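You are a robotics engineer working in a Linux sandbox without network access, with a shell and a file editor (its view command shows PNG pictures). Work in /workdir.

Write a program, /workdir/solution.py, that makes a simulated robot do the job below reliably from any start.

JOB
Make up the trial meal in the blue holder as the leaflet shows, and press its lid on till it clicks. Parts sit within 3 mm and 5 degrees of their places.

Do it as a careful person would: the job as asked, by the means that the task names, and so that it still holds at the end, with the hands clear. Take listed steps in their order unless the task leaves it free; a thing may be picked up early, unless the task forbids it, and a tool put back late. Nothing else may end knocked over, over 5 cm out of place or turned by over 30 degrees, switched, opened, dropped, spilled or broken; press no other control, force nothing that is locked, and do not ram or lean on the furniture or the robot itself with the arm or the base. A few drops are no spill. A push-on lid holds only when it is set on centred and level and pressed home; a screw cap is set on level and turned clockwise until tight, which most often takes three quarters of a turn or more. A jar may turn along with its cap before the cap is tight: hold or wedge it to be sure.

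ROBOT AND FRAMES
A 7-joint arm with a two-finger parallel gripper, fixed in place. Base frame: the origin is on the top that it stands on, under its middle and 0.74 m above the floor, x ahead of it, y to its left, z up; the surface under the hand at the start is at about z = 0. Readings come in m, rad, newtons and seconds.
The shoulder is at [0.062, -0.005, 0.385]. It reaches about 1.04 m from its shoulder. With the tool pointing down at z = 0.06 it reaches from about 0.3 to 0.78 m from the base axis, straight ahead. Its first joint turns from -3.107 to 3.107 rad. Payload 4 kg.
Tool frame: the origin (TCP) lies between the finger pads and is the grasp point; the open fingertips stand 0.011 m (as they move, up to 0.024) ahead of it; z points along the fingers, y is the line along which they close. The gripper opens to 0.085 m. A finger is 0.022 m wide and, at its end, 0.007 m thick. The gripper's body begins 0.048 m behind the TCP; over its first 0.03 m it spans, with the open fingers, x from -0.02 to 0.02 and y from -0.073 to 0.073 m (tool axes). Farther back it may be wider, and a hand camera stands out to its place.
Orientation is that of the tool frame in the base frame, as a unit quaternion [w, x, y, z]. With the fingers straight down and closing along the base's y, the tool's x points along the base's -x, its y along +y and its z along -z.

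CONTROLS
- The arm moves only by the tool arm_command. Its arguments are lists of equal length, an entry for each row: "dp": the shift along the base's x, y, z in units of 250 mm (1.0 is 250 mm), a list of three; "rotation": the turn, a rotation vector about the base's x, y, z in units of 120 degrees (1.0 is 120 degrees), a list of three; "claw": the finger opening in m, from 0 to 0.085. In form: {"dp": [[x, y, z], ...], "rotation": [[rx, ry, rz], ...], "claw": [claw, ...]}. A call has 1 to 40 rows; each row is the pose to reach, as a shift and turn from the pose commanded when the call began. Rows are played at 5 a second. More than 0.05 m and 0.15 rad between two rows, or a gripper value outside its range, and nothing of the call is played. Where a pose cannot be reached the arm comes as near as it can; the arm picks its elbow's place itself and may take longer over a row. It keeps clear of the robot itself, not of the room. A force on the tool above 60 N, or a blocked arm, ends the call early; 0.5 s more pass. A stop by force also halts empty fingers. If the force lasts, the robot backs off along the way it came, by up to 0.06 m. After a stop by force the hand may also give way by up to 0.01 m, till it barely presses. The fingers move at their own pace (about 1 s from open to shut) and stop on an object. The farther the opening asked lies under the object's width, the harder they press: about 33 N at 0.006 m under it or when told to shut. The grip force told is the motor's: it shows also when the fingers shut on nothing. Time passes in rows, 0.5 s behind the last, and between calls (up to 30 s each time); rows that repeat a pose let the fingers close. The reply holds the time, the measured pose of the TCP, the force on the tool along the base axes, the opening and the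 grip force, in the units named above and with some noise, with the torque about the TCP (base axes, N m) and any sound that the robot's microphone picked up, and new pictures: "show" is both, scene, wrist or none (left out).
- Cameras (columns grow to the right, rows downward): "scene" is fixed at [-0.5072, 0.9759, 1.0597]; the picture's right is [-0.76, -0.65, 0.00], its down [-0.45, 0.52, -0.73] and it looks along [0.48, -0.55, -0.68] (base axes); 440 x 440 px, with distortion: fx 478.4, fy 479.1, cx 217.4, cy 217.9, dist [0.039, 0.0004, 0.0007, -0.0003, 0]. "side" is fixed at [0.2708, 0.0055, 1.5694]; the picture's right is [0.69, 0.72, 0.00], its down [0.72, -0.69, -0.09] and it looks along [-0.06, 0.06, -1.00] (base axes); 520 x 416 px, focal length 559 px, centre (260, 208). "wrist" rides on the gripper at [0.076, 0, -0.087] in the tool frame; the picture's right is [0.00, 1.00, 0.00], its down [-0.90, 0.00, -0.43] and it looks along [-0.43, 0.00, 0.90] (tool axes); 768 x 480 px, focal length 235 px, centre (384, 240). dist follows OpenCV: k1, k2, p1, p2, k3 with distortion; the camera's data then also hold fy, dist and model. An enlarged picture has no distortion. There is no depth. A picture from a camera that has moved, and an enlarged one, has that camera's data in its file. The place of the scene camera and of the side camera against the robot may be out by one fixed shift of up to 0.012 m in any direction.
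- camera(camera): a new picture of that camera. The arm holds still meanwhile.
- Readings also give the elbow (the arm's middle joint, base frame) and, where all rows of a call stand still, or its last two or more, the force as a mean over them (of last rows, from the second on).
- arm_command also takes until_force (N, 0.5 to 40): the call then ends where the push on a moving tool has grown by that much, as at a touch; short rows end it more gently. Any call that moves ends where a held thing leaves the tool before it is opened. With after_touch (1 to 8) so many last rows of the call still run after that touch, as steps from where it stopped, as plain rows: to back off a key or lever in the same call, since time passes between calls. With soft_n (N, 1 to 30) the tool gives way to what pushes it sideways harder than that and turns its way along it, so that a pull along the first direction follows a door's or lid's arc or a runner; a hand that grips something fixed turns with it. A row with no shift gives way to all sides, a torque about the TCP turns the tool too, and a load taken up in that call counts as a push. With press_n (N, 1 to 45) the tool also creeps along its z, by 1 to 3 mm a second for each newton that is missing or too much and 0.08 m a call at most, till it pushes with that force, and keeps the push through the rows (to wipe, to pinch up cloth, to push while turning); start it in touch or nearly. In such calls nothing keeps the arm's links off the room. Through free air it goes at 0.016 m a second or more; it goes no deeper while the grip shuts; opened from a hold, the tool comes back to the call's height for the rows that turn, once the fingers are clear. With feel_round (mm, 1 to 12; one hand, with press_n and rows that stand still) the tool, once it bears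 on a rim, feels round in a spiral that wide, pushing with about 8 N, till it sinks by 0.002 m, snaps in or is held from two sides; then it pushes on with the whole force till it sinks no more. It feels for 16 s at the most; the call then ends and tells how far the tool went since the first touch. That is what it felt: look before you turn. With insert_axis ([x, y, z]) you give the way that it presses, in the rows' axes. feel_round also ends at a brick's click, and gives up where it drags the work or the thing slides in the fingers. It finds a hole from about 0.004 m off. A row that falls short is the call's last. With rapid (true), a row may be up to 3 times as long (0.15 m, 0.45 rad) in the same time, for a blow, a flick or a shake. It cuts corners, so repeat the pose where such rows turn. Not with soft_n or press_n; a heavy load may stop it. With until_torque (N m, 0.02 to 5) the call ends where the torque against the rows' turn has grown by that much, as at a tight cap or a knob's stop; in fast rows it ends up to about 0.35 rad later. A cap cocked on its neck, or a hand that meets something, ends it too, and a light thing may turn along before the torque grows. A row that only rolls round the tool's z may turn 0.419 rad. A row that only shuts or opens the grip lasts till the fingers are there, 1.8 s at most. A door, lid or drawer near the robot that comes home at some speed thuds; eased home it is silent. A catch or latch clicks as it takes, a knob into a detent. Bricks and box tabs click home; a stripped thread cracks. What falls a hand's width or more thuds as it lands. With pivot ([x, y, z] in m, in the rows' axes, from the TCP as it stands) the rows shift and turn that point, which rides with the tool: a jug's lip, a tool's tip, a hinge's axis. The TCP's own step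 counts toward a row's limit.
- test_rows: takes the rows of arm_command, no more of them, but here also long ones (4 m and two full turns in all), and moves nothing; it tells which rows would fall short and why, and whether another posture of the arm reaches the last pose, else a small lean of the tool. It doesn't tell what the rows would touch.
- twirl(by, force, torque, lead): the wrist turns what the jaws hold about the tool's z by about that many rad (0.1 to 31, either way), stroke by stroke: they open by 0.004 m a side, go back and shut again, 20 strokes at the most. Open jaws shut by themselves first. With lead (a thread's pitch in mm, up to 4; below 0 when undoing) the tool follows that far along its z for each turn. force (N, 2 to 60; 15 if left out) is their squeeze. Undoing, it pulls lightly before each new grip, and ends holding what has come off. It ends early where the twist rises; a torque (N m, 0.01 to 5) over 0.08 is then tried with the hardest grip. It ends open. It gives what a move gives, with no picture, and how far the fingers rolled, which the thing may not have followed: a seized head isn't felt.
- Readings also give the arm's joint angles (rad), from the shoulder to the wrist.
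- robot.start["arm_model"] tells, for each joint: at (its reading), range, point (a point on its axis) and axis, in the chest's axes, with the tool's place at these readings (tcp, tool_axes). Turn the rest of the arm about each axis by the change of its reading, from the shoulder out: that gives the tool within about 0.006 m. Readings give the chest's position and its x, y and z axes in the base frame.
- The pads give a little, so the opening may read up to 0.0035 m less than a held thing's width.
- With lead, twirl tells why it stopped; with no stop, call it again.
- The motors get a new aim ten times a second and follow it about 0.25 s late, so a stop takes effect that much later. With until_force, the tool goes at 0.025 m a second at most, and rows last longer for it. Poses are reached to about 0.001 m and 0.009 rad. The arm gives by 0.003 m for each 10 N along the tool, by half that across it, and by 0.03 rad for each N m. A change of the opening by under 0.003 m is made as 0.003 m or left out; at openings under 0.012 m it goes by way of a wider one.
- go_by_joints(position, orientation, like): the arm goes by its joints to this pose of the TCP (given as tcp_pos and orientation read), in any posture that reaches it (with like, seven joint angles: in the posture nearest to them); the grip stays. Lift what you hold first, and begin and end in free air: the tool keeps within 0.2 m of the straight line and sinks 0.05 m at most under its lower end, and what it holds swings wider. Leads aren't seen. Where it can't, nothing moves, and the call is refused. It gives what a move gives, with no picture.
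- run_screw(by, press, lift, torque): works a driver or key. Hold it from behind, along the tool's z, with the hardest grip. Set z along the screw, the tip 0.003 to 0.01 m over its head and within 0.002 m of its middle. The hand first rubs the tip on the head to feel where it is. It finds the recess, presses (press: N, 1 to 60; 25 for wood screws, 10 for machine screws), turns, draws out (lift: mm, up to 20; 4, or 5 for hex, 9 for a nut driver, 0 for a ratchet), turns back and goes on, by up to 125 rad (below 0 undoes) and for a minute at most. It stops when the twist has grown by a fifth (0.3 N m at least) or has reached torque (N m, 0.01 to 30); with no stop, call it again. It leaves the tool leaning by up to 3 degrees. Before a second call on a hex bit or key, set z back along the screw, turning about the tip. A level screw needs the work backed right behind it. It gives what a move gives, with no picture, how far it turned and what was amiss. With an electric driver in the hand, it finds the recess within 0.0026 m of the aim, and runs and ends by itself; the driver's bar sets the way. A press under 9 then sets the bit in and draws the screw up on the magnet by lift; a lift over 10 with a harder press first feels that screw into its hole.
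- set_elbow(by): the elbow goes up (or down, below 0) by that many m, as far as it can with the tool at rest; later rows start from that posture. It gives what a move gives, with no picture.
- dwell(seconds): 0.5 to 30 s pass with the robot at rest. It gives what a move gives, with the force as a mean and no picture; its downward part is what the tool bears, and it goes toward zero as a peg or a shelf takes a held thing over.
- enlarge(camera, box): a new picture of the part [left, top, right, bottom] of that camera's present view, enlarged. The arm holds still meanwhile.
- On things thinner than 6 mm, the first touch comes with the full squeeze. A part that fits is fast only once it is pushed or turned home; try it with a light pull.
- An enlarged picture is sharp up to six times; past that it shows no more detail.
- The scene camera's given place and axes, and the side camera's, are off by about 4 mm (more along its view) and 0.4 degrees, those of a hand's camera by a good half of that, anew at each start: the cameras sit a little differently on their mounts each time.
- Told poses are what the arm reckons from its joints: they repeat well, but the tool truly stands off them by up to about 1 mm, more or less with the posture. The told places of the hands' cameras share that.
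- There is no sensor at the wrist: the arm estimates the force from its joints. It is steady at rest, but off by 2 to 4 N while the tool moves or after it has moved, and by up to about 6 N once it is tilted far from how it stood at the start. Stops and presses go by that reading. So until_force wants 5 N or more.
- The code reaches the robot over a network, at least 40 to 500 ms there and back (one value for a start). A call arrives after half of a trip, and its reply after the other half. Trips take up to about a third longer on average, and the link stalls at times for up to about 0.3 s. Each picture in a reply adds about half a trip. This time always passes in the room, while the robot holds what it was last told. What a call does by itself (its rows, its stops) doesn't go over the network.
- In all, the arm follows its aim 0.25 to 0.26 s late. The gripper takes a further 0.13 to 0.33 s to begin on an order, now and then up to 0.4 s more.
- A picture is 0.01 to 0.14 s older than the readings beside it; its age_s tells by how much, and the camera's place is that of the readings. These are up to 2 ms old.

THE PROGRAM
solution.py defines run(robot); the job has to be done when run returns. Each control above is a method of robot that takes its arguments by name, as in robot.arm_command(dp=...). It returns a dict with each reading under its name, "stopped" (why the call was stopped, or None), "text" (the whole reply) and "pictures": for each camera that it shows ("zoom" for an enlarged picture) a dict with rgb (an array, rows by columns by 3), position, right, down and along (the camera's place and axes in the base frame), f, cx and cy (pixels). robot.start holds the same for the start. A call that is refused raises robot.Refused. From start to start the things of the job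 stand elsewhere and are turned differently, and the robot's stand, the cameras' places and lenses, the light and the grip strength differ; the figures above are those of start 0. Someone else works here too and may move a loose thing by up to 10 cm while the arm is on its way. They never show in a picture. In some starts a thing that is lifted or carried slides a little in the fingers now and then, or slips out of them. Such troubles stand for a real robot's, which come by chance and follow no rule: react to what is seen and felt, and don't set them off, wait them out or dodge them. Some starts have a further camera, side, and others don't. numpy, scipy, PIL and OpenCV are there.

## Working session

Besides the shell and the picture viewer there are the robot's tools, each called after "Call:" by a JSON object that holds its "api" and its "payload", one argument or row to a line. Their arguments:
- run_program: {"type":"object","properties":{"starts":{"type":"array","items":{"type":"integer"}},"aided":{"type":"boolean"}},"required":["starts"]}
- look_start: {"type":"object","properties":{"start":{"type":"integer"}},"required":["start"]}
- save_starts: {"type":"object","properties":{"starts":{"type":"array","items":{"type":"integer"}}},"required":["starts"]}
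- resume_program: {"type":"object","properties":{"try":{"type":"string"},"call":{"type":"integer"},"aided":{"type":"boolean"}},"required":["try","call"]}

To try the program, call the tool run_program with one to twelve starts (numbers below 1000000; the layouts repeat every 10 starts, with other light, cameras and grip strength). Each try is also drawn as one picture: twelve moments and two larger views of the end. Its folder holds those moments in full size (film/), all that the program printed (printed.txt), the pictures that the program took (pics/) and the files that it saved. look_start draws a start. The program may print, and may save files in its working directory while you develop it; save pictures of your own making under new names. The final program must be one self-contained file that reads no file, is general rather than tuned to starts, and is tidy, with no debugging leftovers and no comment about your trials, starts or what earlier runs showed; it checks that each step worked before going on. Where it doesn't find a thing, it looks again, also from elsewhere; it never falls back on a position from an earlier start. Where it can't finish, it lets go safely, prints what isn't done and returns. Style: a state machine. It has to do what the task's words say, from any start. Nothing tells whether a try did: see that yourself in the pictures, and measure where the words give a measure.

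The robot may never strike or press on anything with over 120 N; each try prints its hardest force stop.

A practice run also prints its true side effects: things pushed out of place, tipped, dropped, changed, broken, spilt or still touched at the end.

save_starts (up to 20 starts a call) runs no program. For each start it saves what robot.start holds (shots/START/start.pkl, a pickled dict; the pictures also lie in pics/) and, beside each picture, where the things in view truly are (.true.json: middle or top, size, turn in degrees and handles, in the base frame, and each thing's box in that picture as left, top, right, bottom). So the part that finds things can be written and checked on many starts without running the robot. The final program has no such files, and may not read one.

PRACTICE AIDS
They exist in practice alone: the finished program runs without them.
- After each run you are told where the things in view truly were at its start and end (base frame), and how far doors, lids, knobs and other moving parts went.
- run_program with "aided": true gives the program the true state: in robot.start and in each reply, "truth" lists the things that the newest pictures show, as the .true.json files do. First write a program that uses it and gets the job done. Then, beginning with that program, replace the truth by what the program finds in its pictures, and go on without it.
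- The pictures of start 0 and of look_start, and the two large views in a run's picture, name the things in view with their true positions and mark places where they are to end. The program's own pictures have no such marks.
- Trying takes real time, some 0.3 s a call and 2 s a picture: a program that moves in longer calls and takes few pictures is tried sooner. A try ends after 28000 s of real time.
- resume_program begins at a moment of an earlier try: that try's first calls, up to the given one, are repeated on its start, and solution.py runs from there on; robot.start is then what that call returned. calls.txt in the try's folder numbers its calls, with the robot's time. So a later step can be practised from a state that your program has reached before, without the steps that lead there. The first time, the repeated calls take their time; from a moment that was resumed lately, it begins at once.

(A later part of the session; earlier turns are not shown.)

```bash
cd /workdir; cat src/1_head.py src/2_things.py src/5_motion.py
```

```text
"""Make up the trial meal in the blue holder and press its lid on.

All lengths are in metres.  A pose of the hand is [x, y, z, heading, lean]: the heading points
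from the fingers to the hand camera, and a positive lean tips the wrist that way.  A flat thing
has a place [x, y, z, yaw]; the tray's own axes are u (to the right, facing the leaflet) and v
(towards the leaflet).
"""
import itertools
from collections import Counter
from contextlib import suppress
from dataclasses import dataclass, field, replace
from functools import lru_cache

import cv2
import numpy as np
from scipy import ndimage
from scipy.optimize import linear_sum_assignment
from scipy.spatial.transform import Rotation

UP = np.array([0.0, 0.0, 1.0])


# ---------------------------------------------------------------------------------- geometry

def wrap(angle):
    return (angle + np.pi) % (2 * np.pi) - np.pi


def turn(angle):
    return Rotation.from_rotvec(angle * UP).as_matrix()


def put(points, place):
    """Points given in a thing's own axes, in the base frame."""
    return np.asarray(points) @ turn(place[3]).T + place[:3]


def local(points, place):
    """Points given in the base frame, in a thing's own axes."""
    return (np.asarray(points) - place[:3]) @ turn(place[3])


def raised(poses, by):
    """Poses or places, so much higher."""
    return poses + np.multiply.outer(by, np.eye(np.shape(poses)[-1])[2])


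def corners(*layers):
    """Corners of level rectangles, each given as (half length, half width, height)."""
    return np.array([(i * a, j * b, z) for a, b, z in layers
                     for i, j in ((-1, -1), (1, -1), (1, 1), (-1, 1))])


def rings(*layers, count=32):
    """Points on level circles, each given as (radius, height)."""
    angles = np.arange(count) * 2 * np.pi / count
    return np.array([(r * np.cos(a), r * np.sin(a), z) for r, z in layers for a in angles])


def around(centre, half):
    """Corners of a flat box round a point."""
    return corners((half, half, -0.012), (half, half, 0.012)) + centre


def apart(a, b):
    """Distance as seen from above."""
    return np.linalg.norm(np.asarray(a)[..., :2] - np.asarray(b)[..., :2], axis=-1)


class Solid:
    """An obstacle: a box, blown up sideways by a radius and then all round by a skin."""

    def __init__(self, centre, half, axes=np.eye(3), radius=0.0, skin=0.0):
        self.centre, self.half, self.axes = np.array(centre), half, axes
        self.radius, self.skin = radius, skin
        self.top = centre[2] + np.abs(axes[2]) @ half + skin + radius * (axes[2, 2] < 1)

    @classmethod
    def block(cls, place, u, v, top, margin=0.0):
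        """The block that spans the ranges u and v of a thing's axes, up to a height in it."""
        half = (np.ptp(u) / 2, np.ptp(v) / 2, top + margin)
        return cls(put((np.mean(u), np.mean(v), 0), place), half, turn(place[3]), margin)

    def distance(self, points):
        x, y, z = np.moveaxis(np.abs((points - self.centre) @ self.axes) - self.half, -1, 0)
        flat = np.hypot(x.clip(0), y.clip(0)) + np.maximum(x, y).clip(None, 0) - self.radius
        return np.hypot(flat.clip(0), z.clip(0)) + np.maximum(flat, z).clip(None, 0) - self.skin


# ------------------------------------------------------------------------ the things of the job

HOLDER = corners((0.118, 0.074, 0.0), (0.118, 0.074, 0.0207))
HOLDER_FLOOR, HOLDER_TOP = 0.008, 0.023
TRAY = corners((0.101, 0.057, 0.0), (0.107, 0.063, 0.0365), (0.107, 0.063, 0.038))
TRAY_FLOOR, TRAY_RIM, DIVIDER_TOP = 0.004, 0.038, 0.0205
TRAY_INSIDE = (0.099, 0.055)
DIVIDERS = [((0.001, 0.005), (-0.055, 0.055)), ((0.057, 0.061), (-0.055, 0.055)),
            ((-0.099, 0.001), (-0.017, -0.013))]
LID = corners((0.1105, 0.0665, 0.0), (0.1105, 0.0665, 0.008))
LID_RIM = corners((0.1098, 0.0658, 0.004))      # the middle of the band that its skirt shows as
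LID_HANDLE, LID_PLATE, LID_TOP = (0.045, 0.011), 0.009, 0.025
LID_SEAT = 0.031            # height of a closed lid's lower edge over the tray's foot
LEAFLET_WIDTH, LEAFLET_LENGTH, LEAFLET_LEAN = 0.42, 0.30, np.radians(30)
WORK_AREA = (0.64, 0.48)    # how far from the holder, along u and v, parts are looked for
MAT_TOP = 0.01


@dataclass(eq=False)
class Flat:
    """The tray or the lid, as the camera sees it and the fingers take it."""
    name: str
    body: np.ndarray
    signal: str         # the picture signal in which its edges show
    rough: float        # how unevenly they do
    width: float        # of the part that the fingers shut on
    grips: list         # points of that part for the fingertips, each with a heading


FLAT_TRAY = Flat("tray", TRAY, "dark", 0.0005, 0.004,       # taken by a divider
                 [(0.003, 0.003, 0.009, side * np.pi / 2) for side in (1, -1)])
FLAT_LID = Flat("lid", LID_RIM, "line", 0.0008, 0.022,      # taken by its handle
                [(0.007, 0, 0.0125, 0), (-0.007, 0, 0.0125, np.pi)])


@dataclass(eq=False)
class Food:
    name: str
    signal: str         # the picture signal in which it stands out
    body: np.ndarray    # points on its surface, about the middle of its foot
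    squeeze: float      # how much less than its width to ask for: it holds, and leaves no dent
    bites: tuple        # how far under its top the fingertips may take it, the surest first
    bounce: float       # how much a fall speaks against a way to put it down, for each metre
    slots: list         # its places (u, v) in the tray, in an order that leaves the fingers room

    @property
    def on_black(self):
        """The signal in which it stands out from the tray."""
        return "light" if self.signal == "grain" else self.signal

    @property
    def radius(self):
        return self.body[:, 0].max()

    @property
    def height(self):
        return self.body[:, 2].max()


SPHERE = rings(*[(0.015 * np.sin(a), 0.015 - 0.015 * np.cos(a))
                 for a in np.linspace(0, np.pi, 13)], count=24)
PELLET = rings((0.015, 0.0), (0.014, 0.0175), (0.0125, 0.019))
DISC = rings((0.0235, 0.0), (0.0235, 0.022), (0.022, 0.024))
LUMP = rings((0.013, 0.0), (0.0155, 0.003), (0.0155, 0.019), (0.013, 0.022))
MEATBALL = Food("meatball", "red", SPHERE, 0.0052, (0.020, 0.017, 0.014), 2000,
                [(-0.0823, 0.004), (-0.0823, 0.038), (-0.0157, 0.038),
                 (-0.049, 0.038), (-0.049, 0.004), (-0.0157, 0.004)])
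GRAVY = Food("gravy pellet", "red", PELLET, 0.0054, (0.010, 0.0085, 0.007), 900,
             [(-0.0823, -0.036), (-0.0157, -0.036), (-0.049, -0.036)])
RICE = Food("rice portion", "grain", DISC, 0.0044, (0.011, 0.009, 0.007), 900,
            [(0.031, -0.0272), (0.031, 0.0272)])
PEAS = Food("pea portion", "green", LUMP, 0.0023, (0.011, 0.0095, 0.008), 900,
            [(0.080, -0.0363), (0.080, 0.0363), (0.080, 0.0)])
RECIPE = (MEATBALL, GRAVY, RICE, PEAS)      # in the leaflet's order


@dataclass(eq=False)
class Piece:
    """One portion of food where it was last seen; a tilt turns it about its middle."""
    food: Food
    foot: np.ndarray
    score: float = 1.0          # how plainly it showed
    tilt: tuple = (0.0, 0.0)    # rotation vector about the base's x and y
    sure: bool = False          # whether a close look has told what it is
    attempts: int = 0           # how often it has been shoved, or could not be taken

    @property
    def middle(self):
        return self.foot + UP * self.food.height / 2

    @property
    def axes(self):
        return Rotation.from_rotvec([*self.tilt, 0]).as_matrix()

    @property
    def body(self):
        return (self.food.body - UP * self.food.height / 2) @ self.axes.T + self.middle

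    @property
    def top(self):
        body = self.body
        return body[body[:, 2] > body[:, 2].max() - 0.0003].mean(0)

    def may_be(self, food):
        return self.food is food or self.food.signal == food.signal and not self.sure

    def solid(self):
        radius, half = self.food.radius, self.food.height / 2
        if self.food is MEATBALL:
            return Solid(self.foot, (0, 0, half), skin=radius + 0.0015)
        return Solid(self.middle, (0, 0, half), self.axes, radius, 0.0015)


def walls(place, inside, outside, top, margin):
    (a, b), (c, d) = inside, outside
    spans = [((-c, -a), (-d, d)), ((a, c), (-d, d)), ((-c, c), (-d, -b)), ((-c, c), (b, d))]
    return [Solid.block(place, u, v, top, margin) for u, v in spans]


def holder_solids(place):
    return walls(place, (0.103, 0.059), HOLDER[:, :2].max(0), HOLDER_TOP, 0.002)


def tray_solids(place):
    return (walls(place, TRAY_INSIDE, TRAY[:, :2].max(0), TRAY_RIM, 0.002)
            + [Solid.block(place, u, v, DIVIDER_TOP, 0.002) for u, v in DIVIDERS]
            + [Solid(place[:3], (*TRAY_INSIDE, TRAY_FLOOR + 0.001), turn(place[3]))])


def lid_solids(place):
    return [Solid(place[:3], (*LID[:, :2].max(0), LID_PLATE + 0.001), turn(place[3]), 0.002),
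            Solid(place[:3], (*LID_HANDLE, LID_TOP + 0.002), turn(place[3]), 0.003)]


def leaflet_solids(place):
    axes = turn(place[3]) @ Rotation.from_rotvec([-LEAFLET_LEAN, 0, 0]).as_matrix()
    side = LEAFLET_WIDTH / 2
    board = Solid(place[:3] + axes @ [0, 0.003, LEAFLET_LENGTH / 2],
                  (side, 0.003, LEAFLET_LENGTH / 2 + 0.012), axes, 0.012)
    return [board, Solid.block(place, (-side, side), (0.0, 0.17), 0.006, 0.005)]


# ------------------------------------------------------------------------------------- motion

SHOULDER = np.array([0.06, 0.0, 0.385])
UPPER_ARM, FOREARM, HAND_LENGTH = 0.4208, 0.3143, 0.3095
OPEN = 0.085
STAND = corners((0.11, 0.17, 0.07), (0.11, 0.17, 0.10)) + [0.01, 0.04, 0]
ROBOT = [Solid((0.01, 0.04, 0.085), (0.11, 0.17, 0.021), radius=0.006),     # plate of the stand
         Solid((0.01, 0.0, 0.0), (0, 0, 0.07), radius=0.115),               # its pedestal
         Solid((0.06, 0.0, 0.2), (0, 0, 0.25), radius=0.07),                # the arm's foot
         Solid((-0.045, 0.175, 0.5), (0, 0, 0.4), radius=0.045)]            # the mast


class Trouble(Exception):
    """A step did not go as it should."""


def tip(width):
    """How far the fingertips stand ahead of the TCP at this opening."""
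    return np.sqrt(0.05715 ** 2 - (width / 2 - 0.006) ** 2) - 0.03315


def hand_balls(width):
    """Balls (x, y, z, radius) in tool axes that stand for the hand at this opening."""
    pad, end = width / 2, tip(width)
    finger = [(x, pad + y, end - z, 0.0) for x in np.linspace(-0.011, 0.011, 7)
              for y, z in ((0, 0), (0.0065, 0), (0.0132, 0.010), (0.0132, 0.020))]
    side = finger + [(0, pad + 0.008, end - 0.028, 0.012), (0, pad + 0.020, end - 0.046, 0.016),
                     (0, pad / 2 + 0.036, -0.052, 0.020), (0, 0.050, -0.076, 0.022),
                     (0, 0.018, -0.068, 0.022), (0.045, 0.022, -0.157, 0.038)]
    middle = [(0, 0, -0.112, 0.042), (-0.030, 0, -0.102, 0.030), (0.082, 0, -0.092, 0.021),
              (0.066, 0, -0.120, 0.028), (0, 0, -0.17, 0.05), (0, 0, -0.23, 0.05),
              (0, 0, -0.30, 0.058)]
    return np.array(side + [(x, -y, z, r) for x, y, z, r in side] + middle)


def hand_axes(poses):
    """The tool's axes, as columns, at these poses."""
    heading, lean = np.asarray(poses)[..., 3], np.asarray(poses)[..., 4]
    ch, sh, cl, sl = np.cos(heading), np.sin(heading), np.cos(lean), np.sin(lean)
    rows = ((ch * cl, sh, -ch * sl), (sh * cl, -ch, -sh * sl), (-sl, 0 * sl, -cl))
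    return np.stack([np.stack(row, -1) for row in rows], -2)


def polar(poses):
    """Poses as bearing and distance from the arm's axis, height, roll against the bearing, lean."""
    x, y, z, heading, lean = np.moveaxis(np.asarray(poses), -1, 0)
    bearing = np.arctan2(y, x - SHOULDER[0])
    return np.stack([bearing, np.hypot(y, x - SHOULDER[0]), z, wrap(heading - bearing), lean], -1)


def unpolar(states):
    bearing, distance, z, roll, lean = np.moveaxis(np.asarray(states), -1, 0)
    return np.stack([SHOULDER[0] + distance * np.cos(bearing), distance * np.sin(bearing), z,
                     bearing + roll, lean], -1)


def poses_with(tool_point, targets, headings, leans):
    """All poses, for the given headings and leans, that bring a tool point to a target."""
    targets = np.reshape(targets, (-1, 3))
    which, heading, lean = (a.ravel() for a in np.meshgrid(range(len(targets)), headings, leans))
    poses = np.c_[targets[which], heading, lean]
    poses[:, :3] -= hand_axes(poses) @ tool_point
    return poses


def posture(poses):
    """Joint angles for these poses with the elbow upright (rough, where the hand leans aside)."""
    fingers = hand_axes(poses)[..., 2]
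    x, y, z = np.moveaxis(poses[..., :3] - HAND_LENGTH * fingers - SHOULDER, -1, 0)
    bearing, span = np.arctan2(y, x), np.sqrt(x * x + y * y + z * z)
    elbow = np.arccos(((span ** 2 - UPPER_ARM ** 2 - FOREARM ** 2)
                       / (2 * UPPER_ARM * FOREARM)).clip(-1, 1))
    shoulder = np.arccos(z / span) - np.arctan2(FOREARM * np.sin(elbow),
                                                UPPER_ARM + FOREARM * np.cos(elbow))
    outward = fingers[..., 0] * np.cos(bearing) + fingers[..., 1] * np.sin(bearing)
    wrist = np.pi / 2 + np.arctan2(-fingers[..., 2], outward) - shoulder - elbow
    zero, roll = 0 * bearing, wrap(poses[..., 3] - bearing)
    return np.stack([bearing, shoulder, zero, elbow, zero, wrist, roll], -1)


def reachable(poses, spare=0.0):
    """Whether the arm gets to these poses, with so many radians to spare at its joints."""
    _, _, _, elbow, _, wrist, roll = np.moveaxis(posture(poses), -1, 0)
    return ((elbow > 0.22 + 2 * spare) & (elbow < 2.51 - spare) & (np.abs(wrist) < 2.0 - spare)
            & (np.maximum(np.abs(roll), np.abs(polar(poses)[..., 3])) < 2.8 - spare))


def liftable(poses, by):
    """Whether the arm gets to these poses, and straight up from them by so much."""
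    return reachable(poses, 0.015) & reachable(raised(poses, by), 0.015)


def clearance(poses, balls, solids):
    """Least distance of the balls, riding with the tool, from the table and the solids."""
    points = poses[..., None, :3] + balls[:, :3] @ np.swapaxes(hand_axes(poses), -1, -2)
    gaps = points[..., 2] - balls[:, 3]
    lowest = gaps.reshape(-1, len(balls)).min(0, initial=np.inf)
    for solid in solids:
        low = lowest < solid.top + 0.02
        gaps[..., low] = np.minimum(gaps[..., low],
                                    solid.distance(points[..., low, :]) - balls[low, 3])
    return gaps.min(-1)


def rows_through(stations, step=0.036):
    """Poses a row apart along polar stations, with a gentle start and stop."""
    stations = np.array(stations)
    legs = np.diff(stations, axis=0)
    sweep = legs[:, 0] * np.maximum(stations[1:, 1], stations[:-1, 1])
    shifts = np.linalg.norm([sweep, legs[:, 1], legs[:, 2]], axis=0) / step
    turns = np.maximum(np.hypot(legs[:, 0] + legs[:, 3], legs[:, 4]), np.abs(legs[:, 0])) / 0.125
    marks = np.r_[0, np.cumsum(np.maximum(shifts, turns) + 1e-6)]
    count = np.arange(1, np.ceil(marks[-1]) + 3)
    pace = np.minimum(np.minimum(count, count[::-1]) / 3 + 0.1, 1).cumsum()
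    return unpolar(np.array([np.interp(pace / pace[-1] * marks[-1], marks, column)
                             for column in stations.T]).T)


def route(start, goal, balls, solids):
    """Rows of the shortest way found from start to goal that keeps the balls off the solids."""
    a, b = polar(start), polar(goal)
    needed = min(0.004, clearance(np.array([start, goal]), balls, solids).min() - 0.001)
    ways = [[a, b]] + [[a, a + swing, b + swing, b]
                       for swing in np.outer([-0.25, -0.12, 0.12, 0.25], np.eye(5)[0])]
    for distance, rise in itertools.product((None, 0.3, 0.38, 0.48), (0, 0.05, 0.12, 0.22, 0.32)):
        def via(state, roll=None):
            return np.array([state[0], distance or state[1], max(state[2], min(a[2], b[2]) + rise),
                             state[3] if roll is None else roll, state[4]])

        ways += [[a, via(a), b], [a, via(b), b], [a, via((a + b) / 2), b], [a, via(a), via(b), b],
                 [a, via(a, b[3]), b], [a, via(b, a[3]), b], [a, via(a), via(b, a[3]), via(b), b],
                 [a, via(a), via(a, b[3]), via(b), b]]
    for way in sorted(ways, key=lambda way: len(rows_through(way, 0.02))
                      + 60 * max(state[2] for state in way) + len(way)):
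        rows = rows_through(way, 0.015)
        if (reachable(rows) | ~reachable(start)).all() \
                and clearance(rows, balls, solids).min() >= needed:
            return rows_through(way)
    return None


class Arm:
    """Plays poses as rows, and keeps track of the pose that is commanded."""

    def __init__(self, robot):
        self.robot, self.claw, self.reading = robot, OPEN, robot.start
        self.clicked = False    # whether a click has been heard since this was cleared
        self.take_measured()

    def take_measured(self):
        self.at, self.axes = self.tcp, rotation_of(self.reading)

    @property
    def tcp(self):
        return np.array(self.reading["tcp_pos"])

    @property
    def pose(self):
        heading = np.arctan2(self.axes[0, 1], -self.axes[1, 1])
        return np.r_[self.at, heading, np.arcsin(-self.axes[2, 0])]

    @property
    def measured(self):
        return np.r_[self.tcp, self.pose[3:]]

    @property
    def opening(self):
        return self.reading["gripper_width"]

    @property
    def holds(self):
        return self.reading["grip_force"] > 1.0 and self.opening > 0.002

    def play(self, poses, **options):
        """Play the poses; returns why the robot stopped early, or None."""
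        poses = np.array(poses)
        while len(poses):
            axes = hand_axes(poses[:40])
            turns = Rotation.from_matrix(axes @ self.axes.T).as_rotvec()
            count = np.r_[np.linalg.norm(turns, axis=1) > 2.8, True].argmax()
            self.reading = self.robot.arm_command(
                dp=((poses[:count, :3] - self.at) / 0.25).tolist(),
                rotation=(turns[:count] / np.radians(120)).tolist(),
                claw=[float(self.claw)] * count, **options)
            self.at, self.axes, poses = poses[count - 1, :3], axes[count - 1], poses[count:]
            heard = str(self.reading.get("heard"))
            self.clicked |= "snap" in heard or "click" in heard
            if self.reading["stopped"] or "out of reach" in self.reading["text"]:
                self.take_measured()
                return self.reading["stopped"] or "out of reach"
        return None

    def follow(self, rows, exact=False):
        """Play rows through free air, and make sure that the hand has got to the last."""
        goal = rows[-1]
        for _ in range(3):
            stopped = self.play(list(rows) + [goal])
            if stopped:
                raise Trouble(stopped)
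            turned = Rotation.from_matrix(rotation_of(self.reading) @ self.axes.T).magnitude()
            miss = max(np.linalg.norm(self.tcp - self.at), turned / 15)
            if miss < (0.0006 if exact else 0.002):
                return
            self.play([goal])
            self.take_measured()
            rows = self.line(goal)
        if miss > 0.003:
            raise Trouble("the hand does not get to its pose")

    def line(self, goal, step=0.02):
        return rows_through([polar(self.pose), polar(goal)], step)

    def rise(self, by):
        self.follow(self.line(raised(self.pose, by)))

    def touch(self, goal, force=6.0, step=0.005):
        """Go to the goal slowly; returns whether the hand met something on the way."""
        start = self.pose
        count = int(np.linalg.norm(goal[:3] - start[:3]) / step) + 1
        change = np.r_[goal[:3] - start[:3], wrap(goal[3:] - start[3:])]
        stopped = self.play([start + change * k / count for k in range(1, count + 1)],
                            until_force=force)
        if stopped and "left the tool" in stopped:
            raise Trouble(stopped)
        return bool(stopped)

    def grip(self, width):
        """Drive the fingers to this opening; returns the one at which they come to rest."""
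        self.claw = width
        for _ in range(3):
            stopped = self.play([self.pose] * 3)
            if not stopped and (self.holds or abs(self.opening - width) < 0.002):
                break
        return self.opening

    def straighten(self):
        """Bring the elbow back upright, with the hand where it is."""
        pose = self.pose
        quaternion = np.roll(Rotation.from_matrix(hand_axes(pose)).as_quat(), 1)
        try:
            self.reading = self.robot.go_by_joints(position=pose[:3].tolist(),
                                                   orientation=quaternion.tolist(),
                                                   like=posture(pose).tolist())
        except self.robot.Refused:
            return
        self.take_measured()
```

```bash
cd /workdir; cat src/6_plan.py
```

```text
# -------------------------------------------------------------------------------------- plans

HEADINGS = np.radians(np.arange(0, 360, 15))
LEANS = np.radians([0, 4, 8, 12, 16, 20, 25, -6, -12, -18, -24])
FEW_LEANS = np.radians([0, 12, -12, 25, -24])
STEEP_LEANS = np.radians([32, -32, 40, -40, 48, -48])       # for what is out of reach otherwise
SHIFTS = (0, 0.003, -0.003, 0.005, -0.005)      # how far off the pads' middle a piece may be taken
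DROPS = np.r_[np.arange(0.0005, 0.016, 0.001), np.arange(0.017, 0.04, 0.003)]
MOST_LEAN = 0.72    # of the hand, to set upright what it has taken askew
LET_GO = 0.0035     # how much wider than a piece the fingers open to let it go
PUSH_COST = 11.0    # what speaks against putting a piece down beside its slot and pushing it there
# Ways to push, as opening, tool point, heading against the push, and lean: with the pad of one
# open finger, or with the edge of the shut fingers.
PUSHERS = ([(width, (0, side * width / 2, tip(width)), -side * np.pi / 2, lean)
            for lean in FEW_LEANS for width in (OPEN, 0.070) for side in (1, -1)]
           + [(0.0, (side * 0.011, 0, tip(0.0)), (side < 0) * np.pi, lean)
              for lean in FEW_LEANS for side in (1, -1) if side * lean <= 0])
# How far beside and above a ball's middle the shut fingertips are when they touch it.
BALL_TOUCHES = ((0.0196, 0.007), (0.0174, 0.010), (0.0154, 0.0115), (0.0135, 0.0122))
DOUBTFUL = 0.027    # a piece that scored less may not be there


@dataclass
class Load:
    """What the hand holds."""
    body: np.ndarray    # its points in its own axes
    foot: np.ndarray    # the origin of these, in tool axes
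    yaw: float = 0.0    # against the hand's heading
    lean: float = 0.0   # of the hand, at which it is level

    @classmethod
    def taken(cls, body, place, pose):
        return cls(body, (place[:3] - pose[:3]) @ hand_axes(pose), place[3] - pose[3], pose[4])

    def slid(self, by):
        return replace(self, foot=self.foot + [by, 0, 0])

    def leaning(self, lean):
        """The same, to be put down with the hand at another lean."""
        body = (self.points() - self.foot) @ hand_axes([0, 0, 0, 0, lean]).T
        return Load(body, self.foot, 0.0, lean)

    def points(self):
        """Its points in tool axes."""
        return self.body @ turn(self.yaw).T @ hand_axes([0, 0, 0, 0, self.lean]) + self.foot

    def balls(self):
        points = self.points()
        if len(points) < 16:
            points = np.concatenate([a + np.outer([0, 0.25, 0.5, 0.75], b - a)
                                     for a, b in zip(points, np.roll(points, 1, 0))])
        return np.pad(points[::len(points) // 49 + 1], ((0, 0), (0, 1)))

    def pose_for(self, place):
        """The hand's pose at which it stands level at this place."""
        return poses_with(self.foot, place[:3], [place[3] - self.yaw], [self.lean])[0]


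def camera_pixels(poses, points):
    """Where the points show in the hand camera's whole picture at these poses."""
    ahead = ((points - poses[..., None, :3]) @ hand_axes(poses) - CAMERA_AT) @ CAMERA_AXES.T
    return CAMERA_SIZE / 2 + CAMERA_FOCAL * ahead[..., :2] / ahead[..., 2:].clip(1e-3)


def strain(poses):
    """What speaks against poses for the arm's sake."""
    return 0.6 * np.abs(polar(poses)[..., 3]) + 2 * ~reachable(poses, 0.1)


def awkward(lean, shift):
    """What speaks against taking a piece with the hand leaning, or off the middle of the pads."""
    return 4 * abs(lean) + 800 * abs(shift)


def righting(piece, grasps):
    """The leans at which a piece taken at these poses is most upright, and the tilts left then."""
    x, _, z = np.moveaxis(piece.axes[:, 2] @ hand_axes(grasps), -1, 0)
    leans = np.arctan2(-x, -z).clip(-MOST_LEAN, MOST_LEAN)
    return leans, np.arccos((-x * np.sin(leans) - z * np.cos(leans)).clip(-1, 1))


@dataclass
class Scene:
    """What is known of the table, and the poses that can be chosen on it."""
    holder: np.ndarray = None
    leaflet: np.ndarray = None
    tray: np.ndarray = None
    lid: np.ndarray = None
    table: Plan = None
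    mats: list = field(default_factory=list)
    loose: list = field(default_factory=list)       # pieces on the table
    inside: list = field(default_factory=list)      # pieces in the seated tray

    def solids(self, but=None):
        solids = ROBOT + self.mats + [piece.solid() for piece in self.loose + self.inside
                                      if piece is not but and piece.score > DOUBTFUL]
        for place, solids_of in ((self.holder, holder_solids), (self.leaflet, leaflet_solids),
                                 (self.tray, tray_solids), (self.lid, lid_solids)):
            if place is not None and place is not but:
                solids = solids + solids_of(place)
        return solids

    def near(self, point, but=None):
        return [solid for solid in self.solids(but)
                if solid.distance(point + np.outer([0, 0.15], UP)).min() < 0.15]

    def blinds(self):
        """What hides parts of the table from above."""
        foot = rings((0.07, 0.1), (0.07, 0.3), count=8) + SHOULDER * [1, 1, 0]
        return [STAND, foot, leaflet_face(self.leaflet, 0.006)]

    def in_holder(self, piece):
        return (np.abs(local(piece.foot, self.holder)[:2]) < HOLDER[:, :2].max(0) - 0.005).all()

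    def filling(self, food):
        """Each slot of a food, with the piece in the tray that belongs there or None."""
        frame = np.r_[(self.tray[:3] + raised(self.holder, HOLDER_FLOOR)[:3]) / 2, self.tray[3]]
        slots = put(np.c_[food.slots, [TRAY_FLOOR] * len(food.slots)], frame)
        pieces = [piece for piece in self.inside if piece.food is food]
        costs = [apart(slots, piece.foot).clip(0, 0.005) + 1e-5 * np.arange(len(slots))
                 for piece in pieces]
        pairs = zip(*linear_sum_assignment(np.reshape(costs, (-1, len(slots)))))
        owners = {k: pieces[i] for i, k in pairs}
        return [(slot, owners.get(k)) for k, slot in enumerate(slots)]

    def out_of_place(self, piece):
        """How far a piece in the tray lies from the nearest slot for its food."""
        return apart(piece.food.slots, local(piece.foot, self.tray)).min()

    def has_room(self, piece, feet, overlap):
        """Whether a piece would be clear of all else on these feet, but for so much overlap."""
        girth = rings((piece.food.radius - overlap, 0), count=16) @ piece.axes.T
        points = np.reshape(feet, (-1, 1, 3)) + girth + UP * piece.food.height / 2
        return all(solid.distance(points).min() > 0 for solid in self.near(piece.foot, piece))

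    def lies_flat(self, piece):
        """Whether a piece in the tray stands upright on its floor."""
        return not np.any(piece.tilt) and piece.foot[2] < self.tray[2] + TRAY_FLOOR + 0.002

    def free_spot(self, radius, but=None):
        """A bare place on the table, in easy reach, for a thing of this radius."""
        plan = self.table
        room = cv2.distanceTransform(plain_table(plan).astype(np.uint8), cv2.DIST_L2, 5) * plan.cell
        spots = plan.points[::4, ::4][room[::4, ::4] > radius + 0.005] * [1, 1, 0]
        spots = spots[(np.abs(apart(spots, SHOULDER) - 0.43) < 0.15)
                      & (apart(spots, self.holder) > 0.13)]
        if len(spots) == 0:
            raise Trouble("there is no free spot on the table")
        gaps = np.min([solid.distance(spots + UP * 0.008) for solid in self.solids(but)], axis=0)
        return spots[(apart(spots, self.holder) - 20 * gaps.clip(None, radius + 0.035)).argmin()]

    def viewpoints(self, points, eye, now, balls):
        """Poses that have the points in the camera's sight, those with it nearest to eye first."""
        shifts = np.r_[[0 * UP], rings((0.03, 0), (0.07, 0), (0.13, 0), count=8)]
        eyes = eye + shifts + np.multiply.outer([0, 0.04, 0.09, 0.16], UP)[:, None]
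        poses = poses_with(CAMERA_AT, eyes, HEADINGS[::2], LEANS)
        poses = poses[reachable(poses, 0.08)]
        pixels = camera_pixels(poses, points)
        poses = poses[((pixels > 6) & (pixels < (CAMERA_SIZE[0] - 6, FINGER_ROW))).all((1, 2))]
        eyes = poses[:, :3] + hand_axes(poses) @ CAMERA_AT
        rolls = polar(poses)[:, 3]
        cost = (30 * np.linalg.norm((eyes - eye) * [1, 1, 0.5], axis=1) + np.abs(poses[:, 4])
                + 0.4 * np.abs(rolls) + 0.3 * np.abs(rolls - polar(now)[3])
                + 2 * (0.25 - posture(poses)[:, 1]).clip(0))
        solids, screens = self.solids(), ROBOT + leaflet_solids(self.leaflet)[:1]
        for k in np.argsort(cost)[:400]:
            sight = np.linspace(points.mean(0), eyes[k], 12)[2:]
            if min(screen.distance(sight).min() for screen in screens) > 0.012 \
                    and clearance(poses[k], balls, solids) > 0.015:
                yield poses[k]

    def release(self, piece, load, spot, drops=DROPS):
        """The best pose at which to let a piece go over a spot, and what speaks against it."""
        feet = spot + np.outer(drops - load.body[:, 2].min(), UP)
        poses = poses_with(load.foot, feet, self.holder[3] + HEADINGS, [load.lean])
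        poses = poses[liftable(poses, 0.04)]
        if len(poses) == 0:
            return None, np.inf
        room = clearance(poses, hand_balls(2 * piece.food.radius + LET_GO), self.near(spot, piece))
        cost = (piece.food.bounce * (poses[:, 2] - poses[:, 2].min()) + strain(poses)
                + 300 * (0.003 - room).clip(0) + np.where(room > 0, 0, np.inf))
        return poses[cost.argmin()], cost.min()

    def push(self, piece, slot):
        """How to push a piece to its slot: poses to begin, end and leave at, opening; or None."""
        food, gap = piece.food, slot - piece.foot
        solids, best, least = self.near(piece.foot, piece), None, 600 * apart(slot, piece.foot) + 2
        for swerve in np.radians([0, 3, -3, 7, -7, 13, -13, 22, -22, 33, -33]):
            bearing = np.arctan2(gap[1], gap[0]) + swerve
            ahead, aside = turn(bearing).T[:2]
            way, miss = np.linspace(0, gap @ ahead, 6)[:, None] * ahead, 1000 * abs(gap @ aside)
            if miss > least or not self.has_room(piece, piece.foot + way[1:], 0.004):
                continue
            way[0] = -0.002 * ahead
            flank = piece.foot - food.radius * ahead + UP * food.height
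            pads = np.array([flank + shift * aside - UP * bite
                             for shift in (0, 0.003, -0.003) for bite in food.bites])
            for width, point, heading, lean in PUSHERS:
                paths = poses_with(point, pads, [bearing + heading], [lean])
                paths = paths[:, None] + np.pad(way, ((0, 0), (0, 2)))
                if miss + abs(lean) > least or not liftable(paths, 0.045).all():
                    continue
                room = clearance(paths, hand_balls(width), solids).min(1)
                cost = (miss + abs(lean) + 0.1 * strain(paths).max(1) + 0.05 * np.arange(len(pads))
                        + 100 * (0.002 - room).clip(0) + np.where(room > 0, 0, np.inf))
                if cost.min() < least:
                    first, last = paths[cost.argmin(), [0, -1]]
                    away = last - np.r_[0.0015 * ahead, 0, 0]
                    best, least = (first, last, away, width), cost.min()
        return best

    def touch_up(self, piece, slot, on_top=True):
        """The same for the tips of the shut fingers, which need no room beside the piece.

        They drag it by its top, under which a ball rolls half as far, or push a ball high up.
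        """
        gap = (slot - piece.foot) * [1, 1, 0]
        bearing, start = np.arctan2(gap[1], gap[0]), 0 * gap
        if on_top:
            gap *= 1 + (piece.food is MEATBALL)
            poses = [poses_with((FINGERTIPS[0] * np.sign(lean), 0, tip(0.0) - 0.0013), piece.top,
                                HEADINGS, [lean]) for lean in LEANS]
        else:
            start = -0.0017 * turn(bearing)[:, 0]
            headings = bearing + np.radians([0, 15, -15, 30, -30])
            poses = [poses_with((0, side * beside, tip(0.0) + above), piece.middle,
                                headings + side * np.pi / 2, LEANS)
                     for side in (1, -1) for beside, above in BALL_TOUCHES]
        paths = np.concatenate(poses)[:, None] + np.pad([start, gap], ((0, 0), (0, 2)))
        paths = paths[liftable(paths, 0.045).all(1)]
        if len(paths) == 0 or not self.has_room(piece, np.linspace(piece.foot, slot, 5)[1:], 0.005):
            return None
        room = clearance(paths, hand_balls(0.0), self.near(piece.foot, piece)).min(1)
        cost = (3 * np.abs(paths[:, 0, 4]) + np.abs(np.cos(paths[:, 0, 3] - bearing)) * start.any()
                + 0.2 * strain(paths).max(1) + 100 * paths[:, 0, 2] * start.any()
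                + 300 * (0.002 - room).clip(0))
        first, last = paths[cost.argmin()]
        return (first, last, last, 0.0) if room[cost.argmin()] > -0.0015 else None

    def shove(self, piece, slot):
        """The best of the ways to shift a piece to its slot, or None."""
        if not self.lies_flat(piece):
            return self.touch_up(piece, slot)
        if piece.food is MEATBALL:
            return (self.push(piece, slot) or self.touch_up(piece, slot, on_top=False)
                    or self.touch_up(piece, slot))
        if apart(piece.foot, slot) < 0.008:
            return self.touch_up(piece, slot) or self.push(piece, slot)
        return self.push(piece, slot) or self.touch_up(piece, slot)

    def staging(self, piece, now):
        """The nearest spot to which a piece can be shoved for the fingers to get round it."""
        scene = replace(self, inside=[other for other in self.inside if other is not piece])
        offsets = rings(*[(distance, 0) for distance in np.arange(0.005, 0.04, 0.005)], count=12)
        spots = [spot for spot in put(offsets, np.r_[piece.foot, self.tray[3]])
                 if self.has_room(piece, spot, 0.003) and self.shove(piece, spot)]
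        return next((spot for spot in spots
                     if scene.grasp(replace(piece, foot=spot), now, FEW_LEANS)),
                    spots[len(spots) // 2] if spots else None)

    def landing(self, piece, slot):
        """Where to let a piece go: over its slot, or beside it if it can be pushed from there."""
        food = piece.food
        scene = replace(self, inside=[other for other in self.inside if other is not piece])
        tips = UP * (food.height - food.bites[-1])
        loads = [(Load.taken(food.body, np.zeros(4), grasp), awkward(grasp[4], shift))
                 for shift in SHIFTS
                 for grasp in poses_with((shift, 0, tip(2 * food.radius)), tips, [0], FEW_LEANS)]

        def against(spot, drops):
            return min(scene.release(piece, load, spot, drops)[1] + own for load, own in loads)

        best, least = slot, against(slot, DROPS)
        for offset, quarter in itertools.product(np.arange(0.008, 0.027, 0.003), range(4)):
            spot = put((offset, 0, 0), np.r_[slot, self.tray[3] + quarter * np.pi / 2])
            if PUSH_COST < least and scene.has_room(Piece(food, spot), spot, 0.0025):
                cost = PUSH_COST + 100 * offset + against(spot, DROPS[:4])
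                if cost < least and scene.push(Piece(food, spot), slot):
                    best, least = spot, cost
        return best

    def grasp(self, piece, now, leans, spot=None):
        """The best way to take a piece, to let it go over the spot: pose, its width, opening."""
        food, best, least = piece.food, None, np.inf
        solids, axis = self.near(piece.foot, piece), piece.axes[:, 2]
        headings = self.holder[3] + HEADINGS
        along = np.abs(np.sin(headings) * axis[0] - np.cos(headings) * axis[1])
        # The pads come to its round side, or to the faces of one that lies on that.
        sides = ((2 * food.radius, headings[along < 0.22], abs(axis[2])),
                 (food.height, headings[along > 0.96], 1.0))
        for side, shift, lean, bite in itertools.product(sides, SHIFTS, leans, food.bites):
            width, headings, steep = side
            own = awkward(lean, shift) + 400 * (food.bites[0] - bite)
            tips = piece.middle + UP * (steep * (food.height / 2 - bite) - (1 - steep) * 0.003)
            if own > least or len(headings) == 0:
                continue
            grasps = poses_with((shift, 0, tip(width)), tips, headings, [lean])
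            grasps = grasps[liftable(grasps, 0.06)]
            if len(grasps) == 0:
                continue
            if spot is not None:
                load = Load.taken(food.body, np.r_[piece.foot, 0], grasps[0])
                own += min(self.release(piece, load, spot)[1], 200)
            own += (strain(grasps) + 0.3 * np.abs(polar(grasps)[:, 3] - polar(now)[3])
                    + 10 * righting(piece, grasps)[1])
            above = clearance(raised(grasps, 0.055), hand_balls(width + 0.016), solids)
            for play in (0.016, 0.007):
                room = clearance(grasps, np.r_[hand_balls(width), hand_balls(width + play)], solids)
                room = np.minimum(room, above)
                cost = (own + 2 * (play < 0.01) + 200 * (0.005 - room).clip(0)
                        + np.where(room > 0, 0, np.inf))
                if cost.min() < least:
                    best, least = (grasps[cost.argmin()], width, width + play), cost.min()
        return best

    def grasp_flat(self, flat, place, goals):
        """The best pose at which to take the tray or the lid, for one of the goals, or None."""
        solids, balls = self.solids(place), hand_balls(flat.width + 0.02)
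        best, least = None, np.inf
        for (*point, heading), lean, goal in itertools.product(flat.grips, LEANS, goals):
            grasp = poses_with((0, 0, tip(flat.width)), put(point, place),
                               [place[3] + heading], [lean])[0]
            poses = np.array([grasp, Load.taken(flat.body, place, grasp).pose_for(goal)])
            cost = 2 * strain(poses).sum() + 4 * abs(lean)
            if cost < least and liftable(poses, 0.06).all() \
                    and clearance(np.r_[poses, raised(poses, 0.055)], balls, solids).min() > 0:
                best, least = grasp, cost
        return best
```

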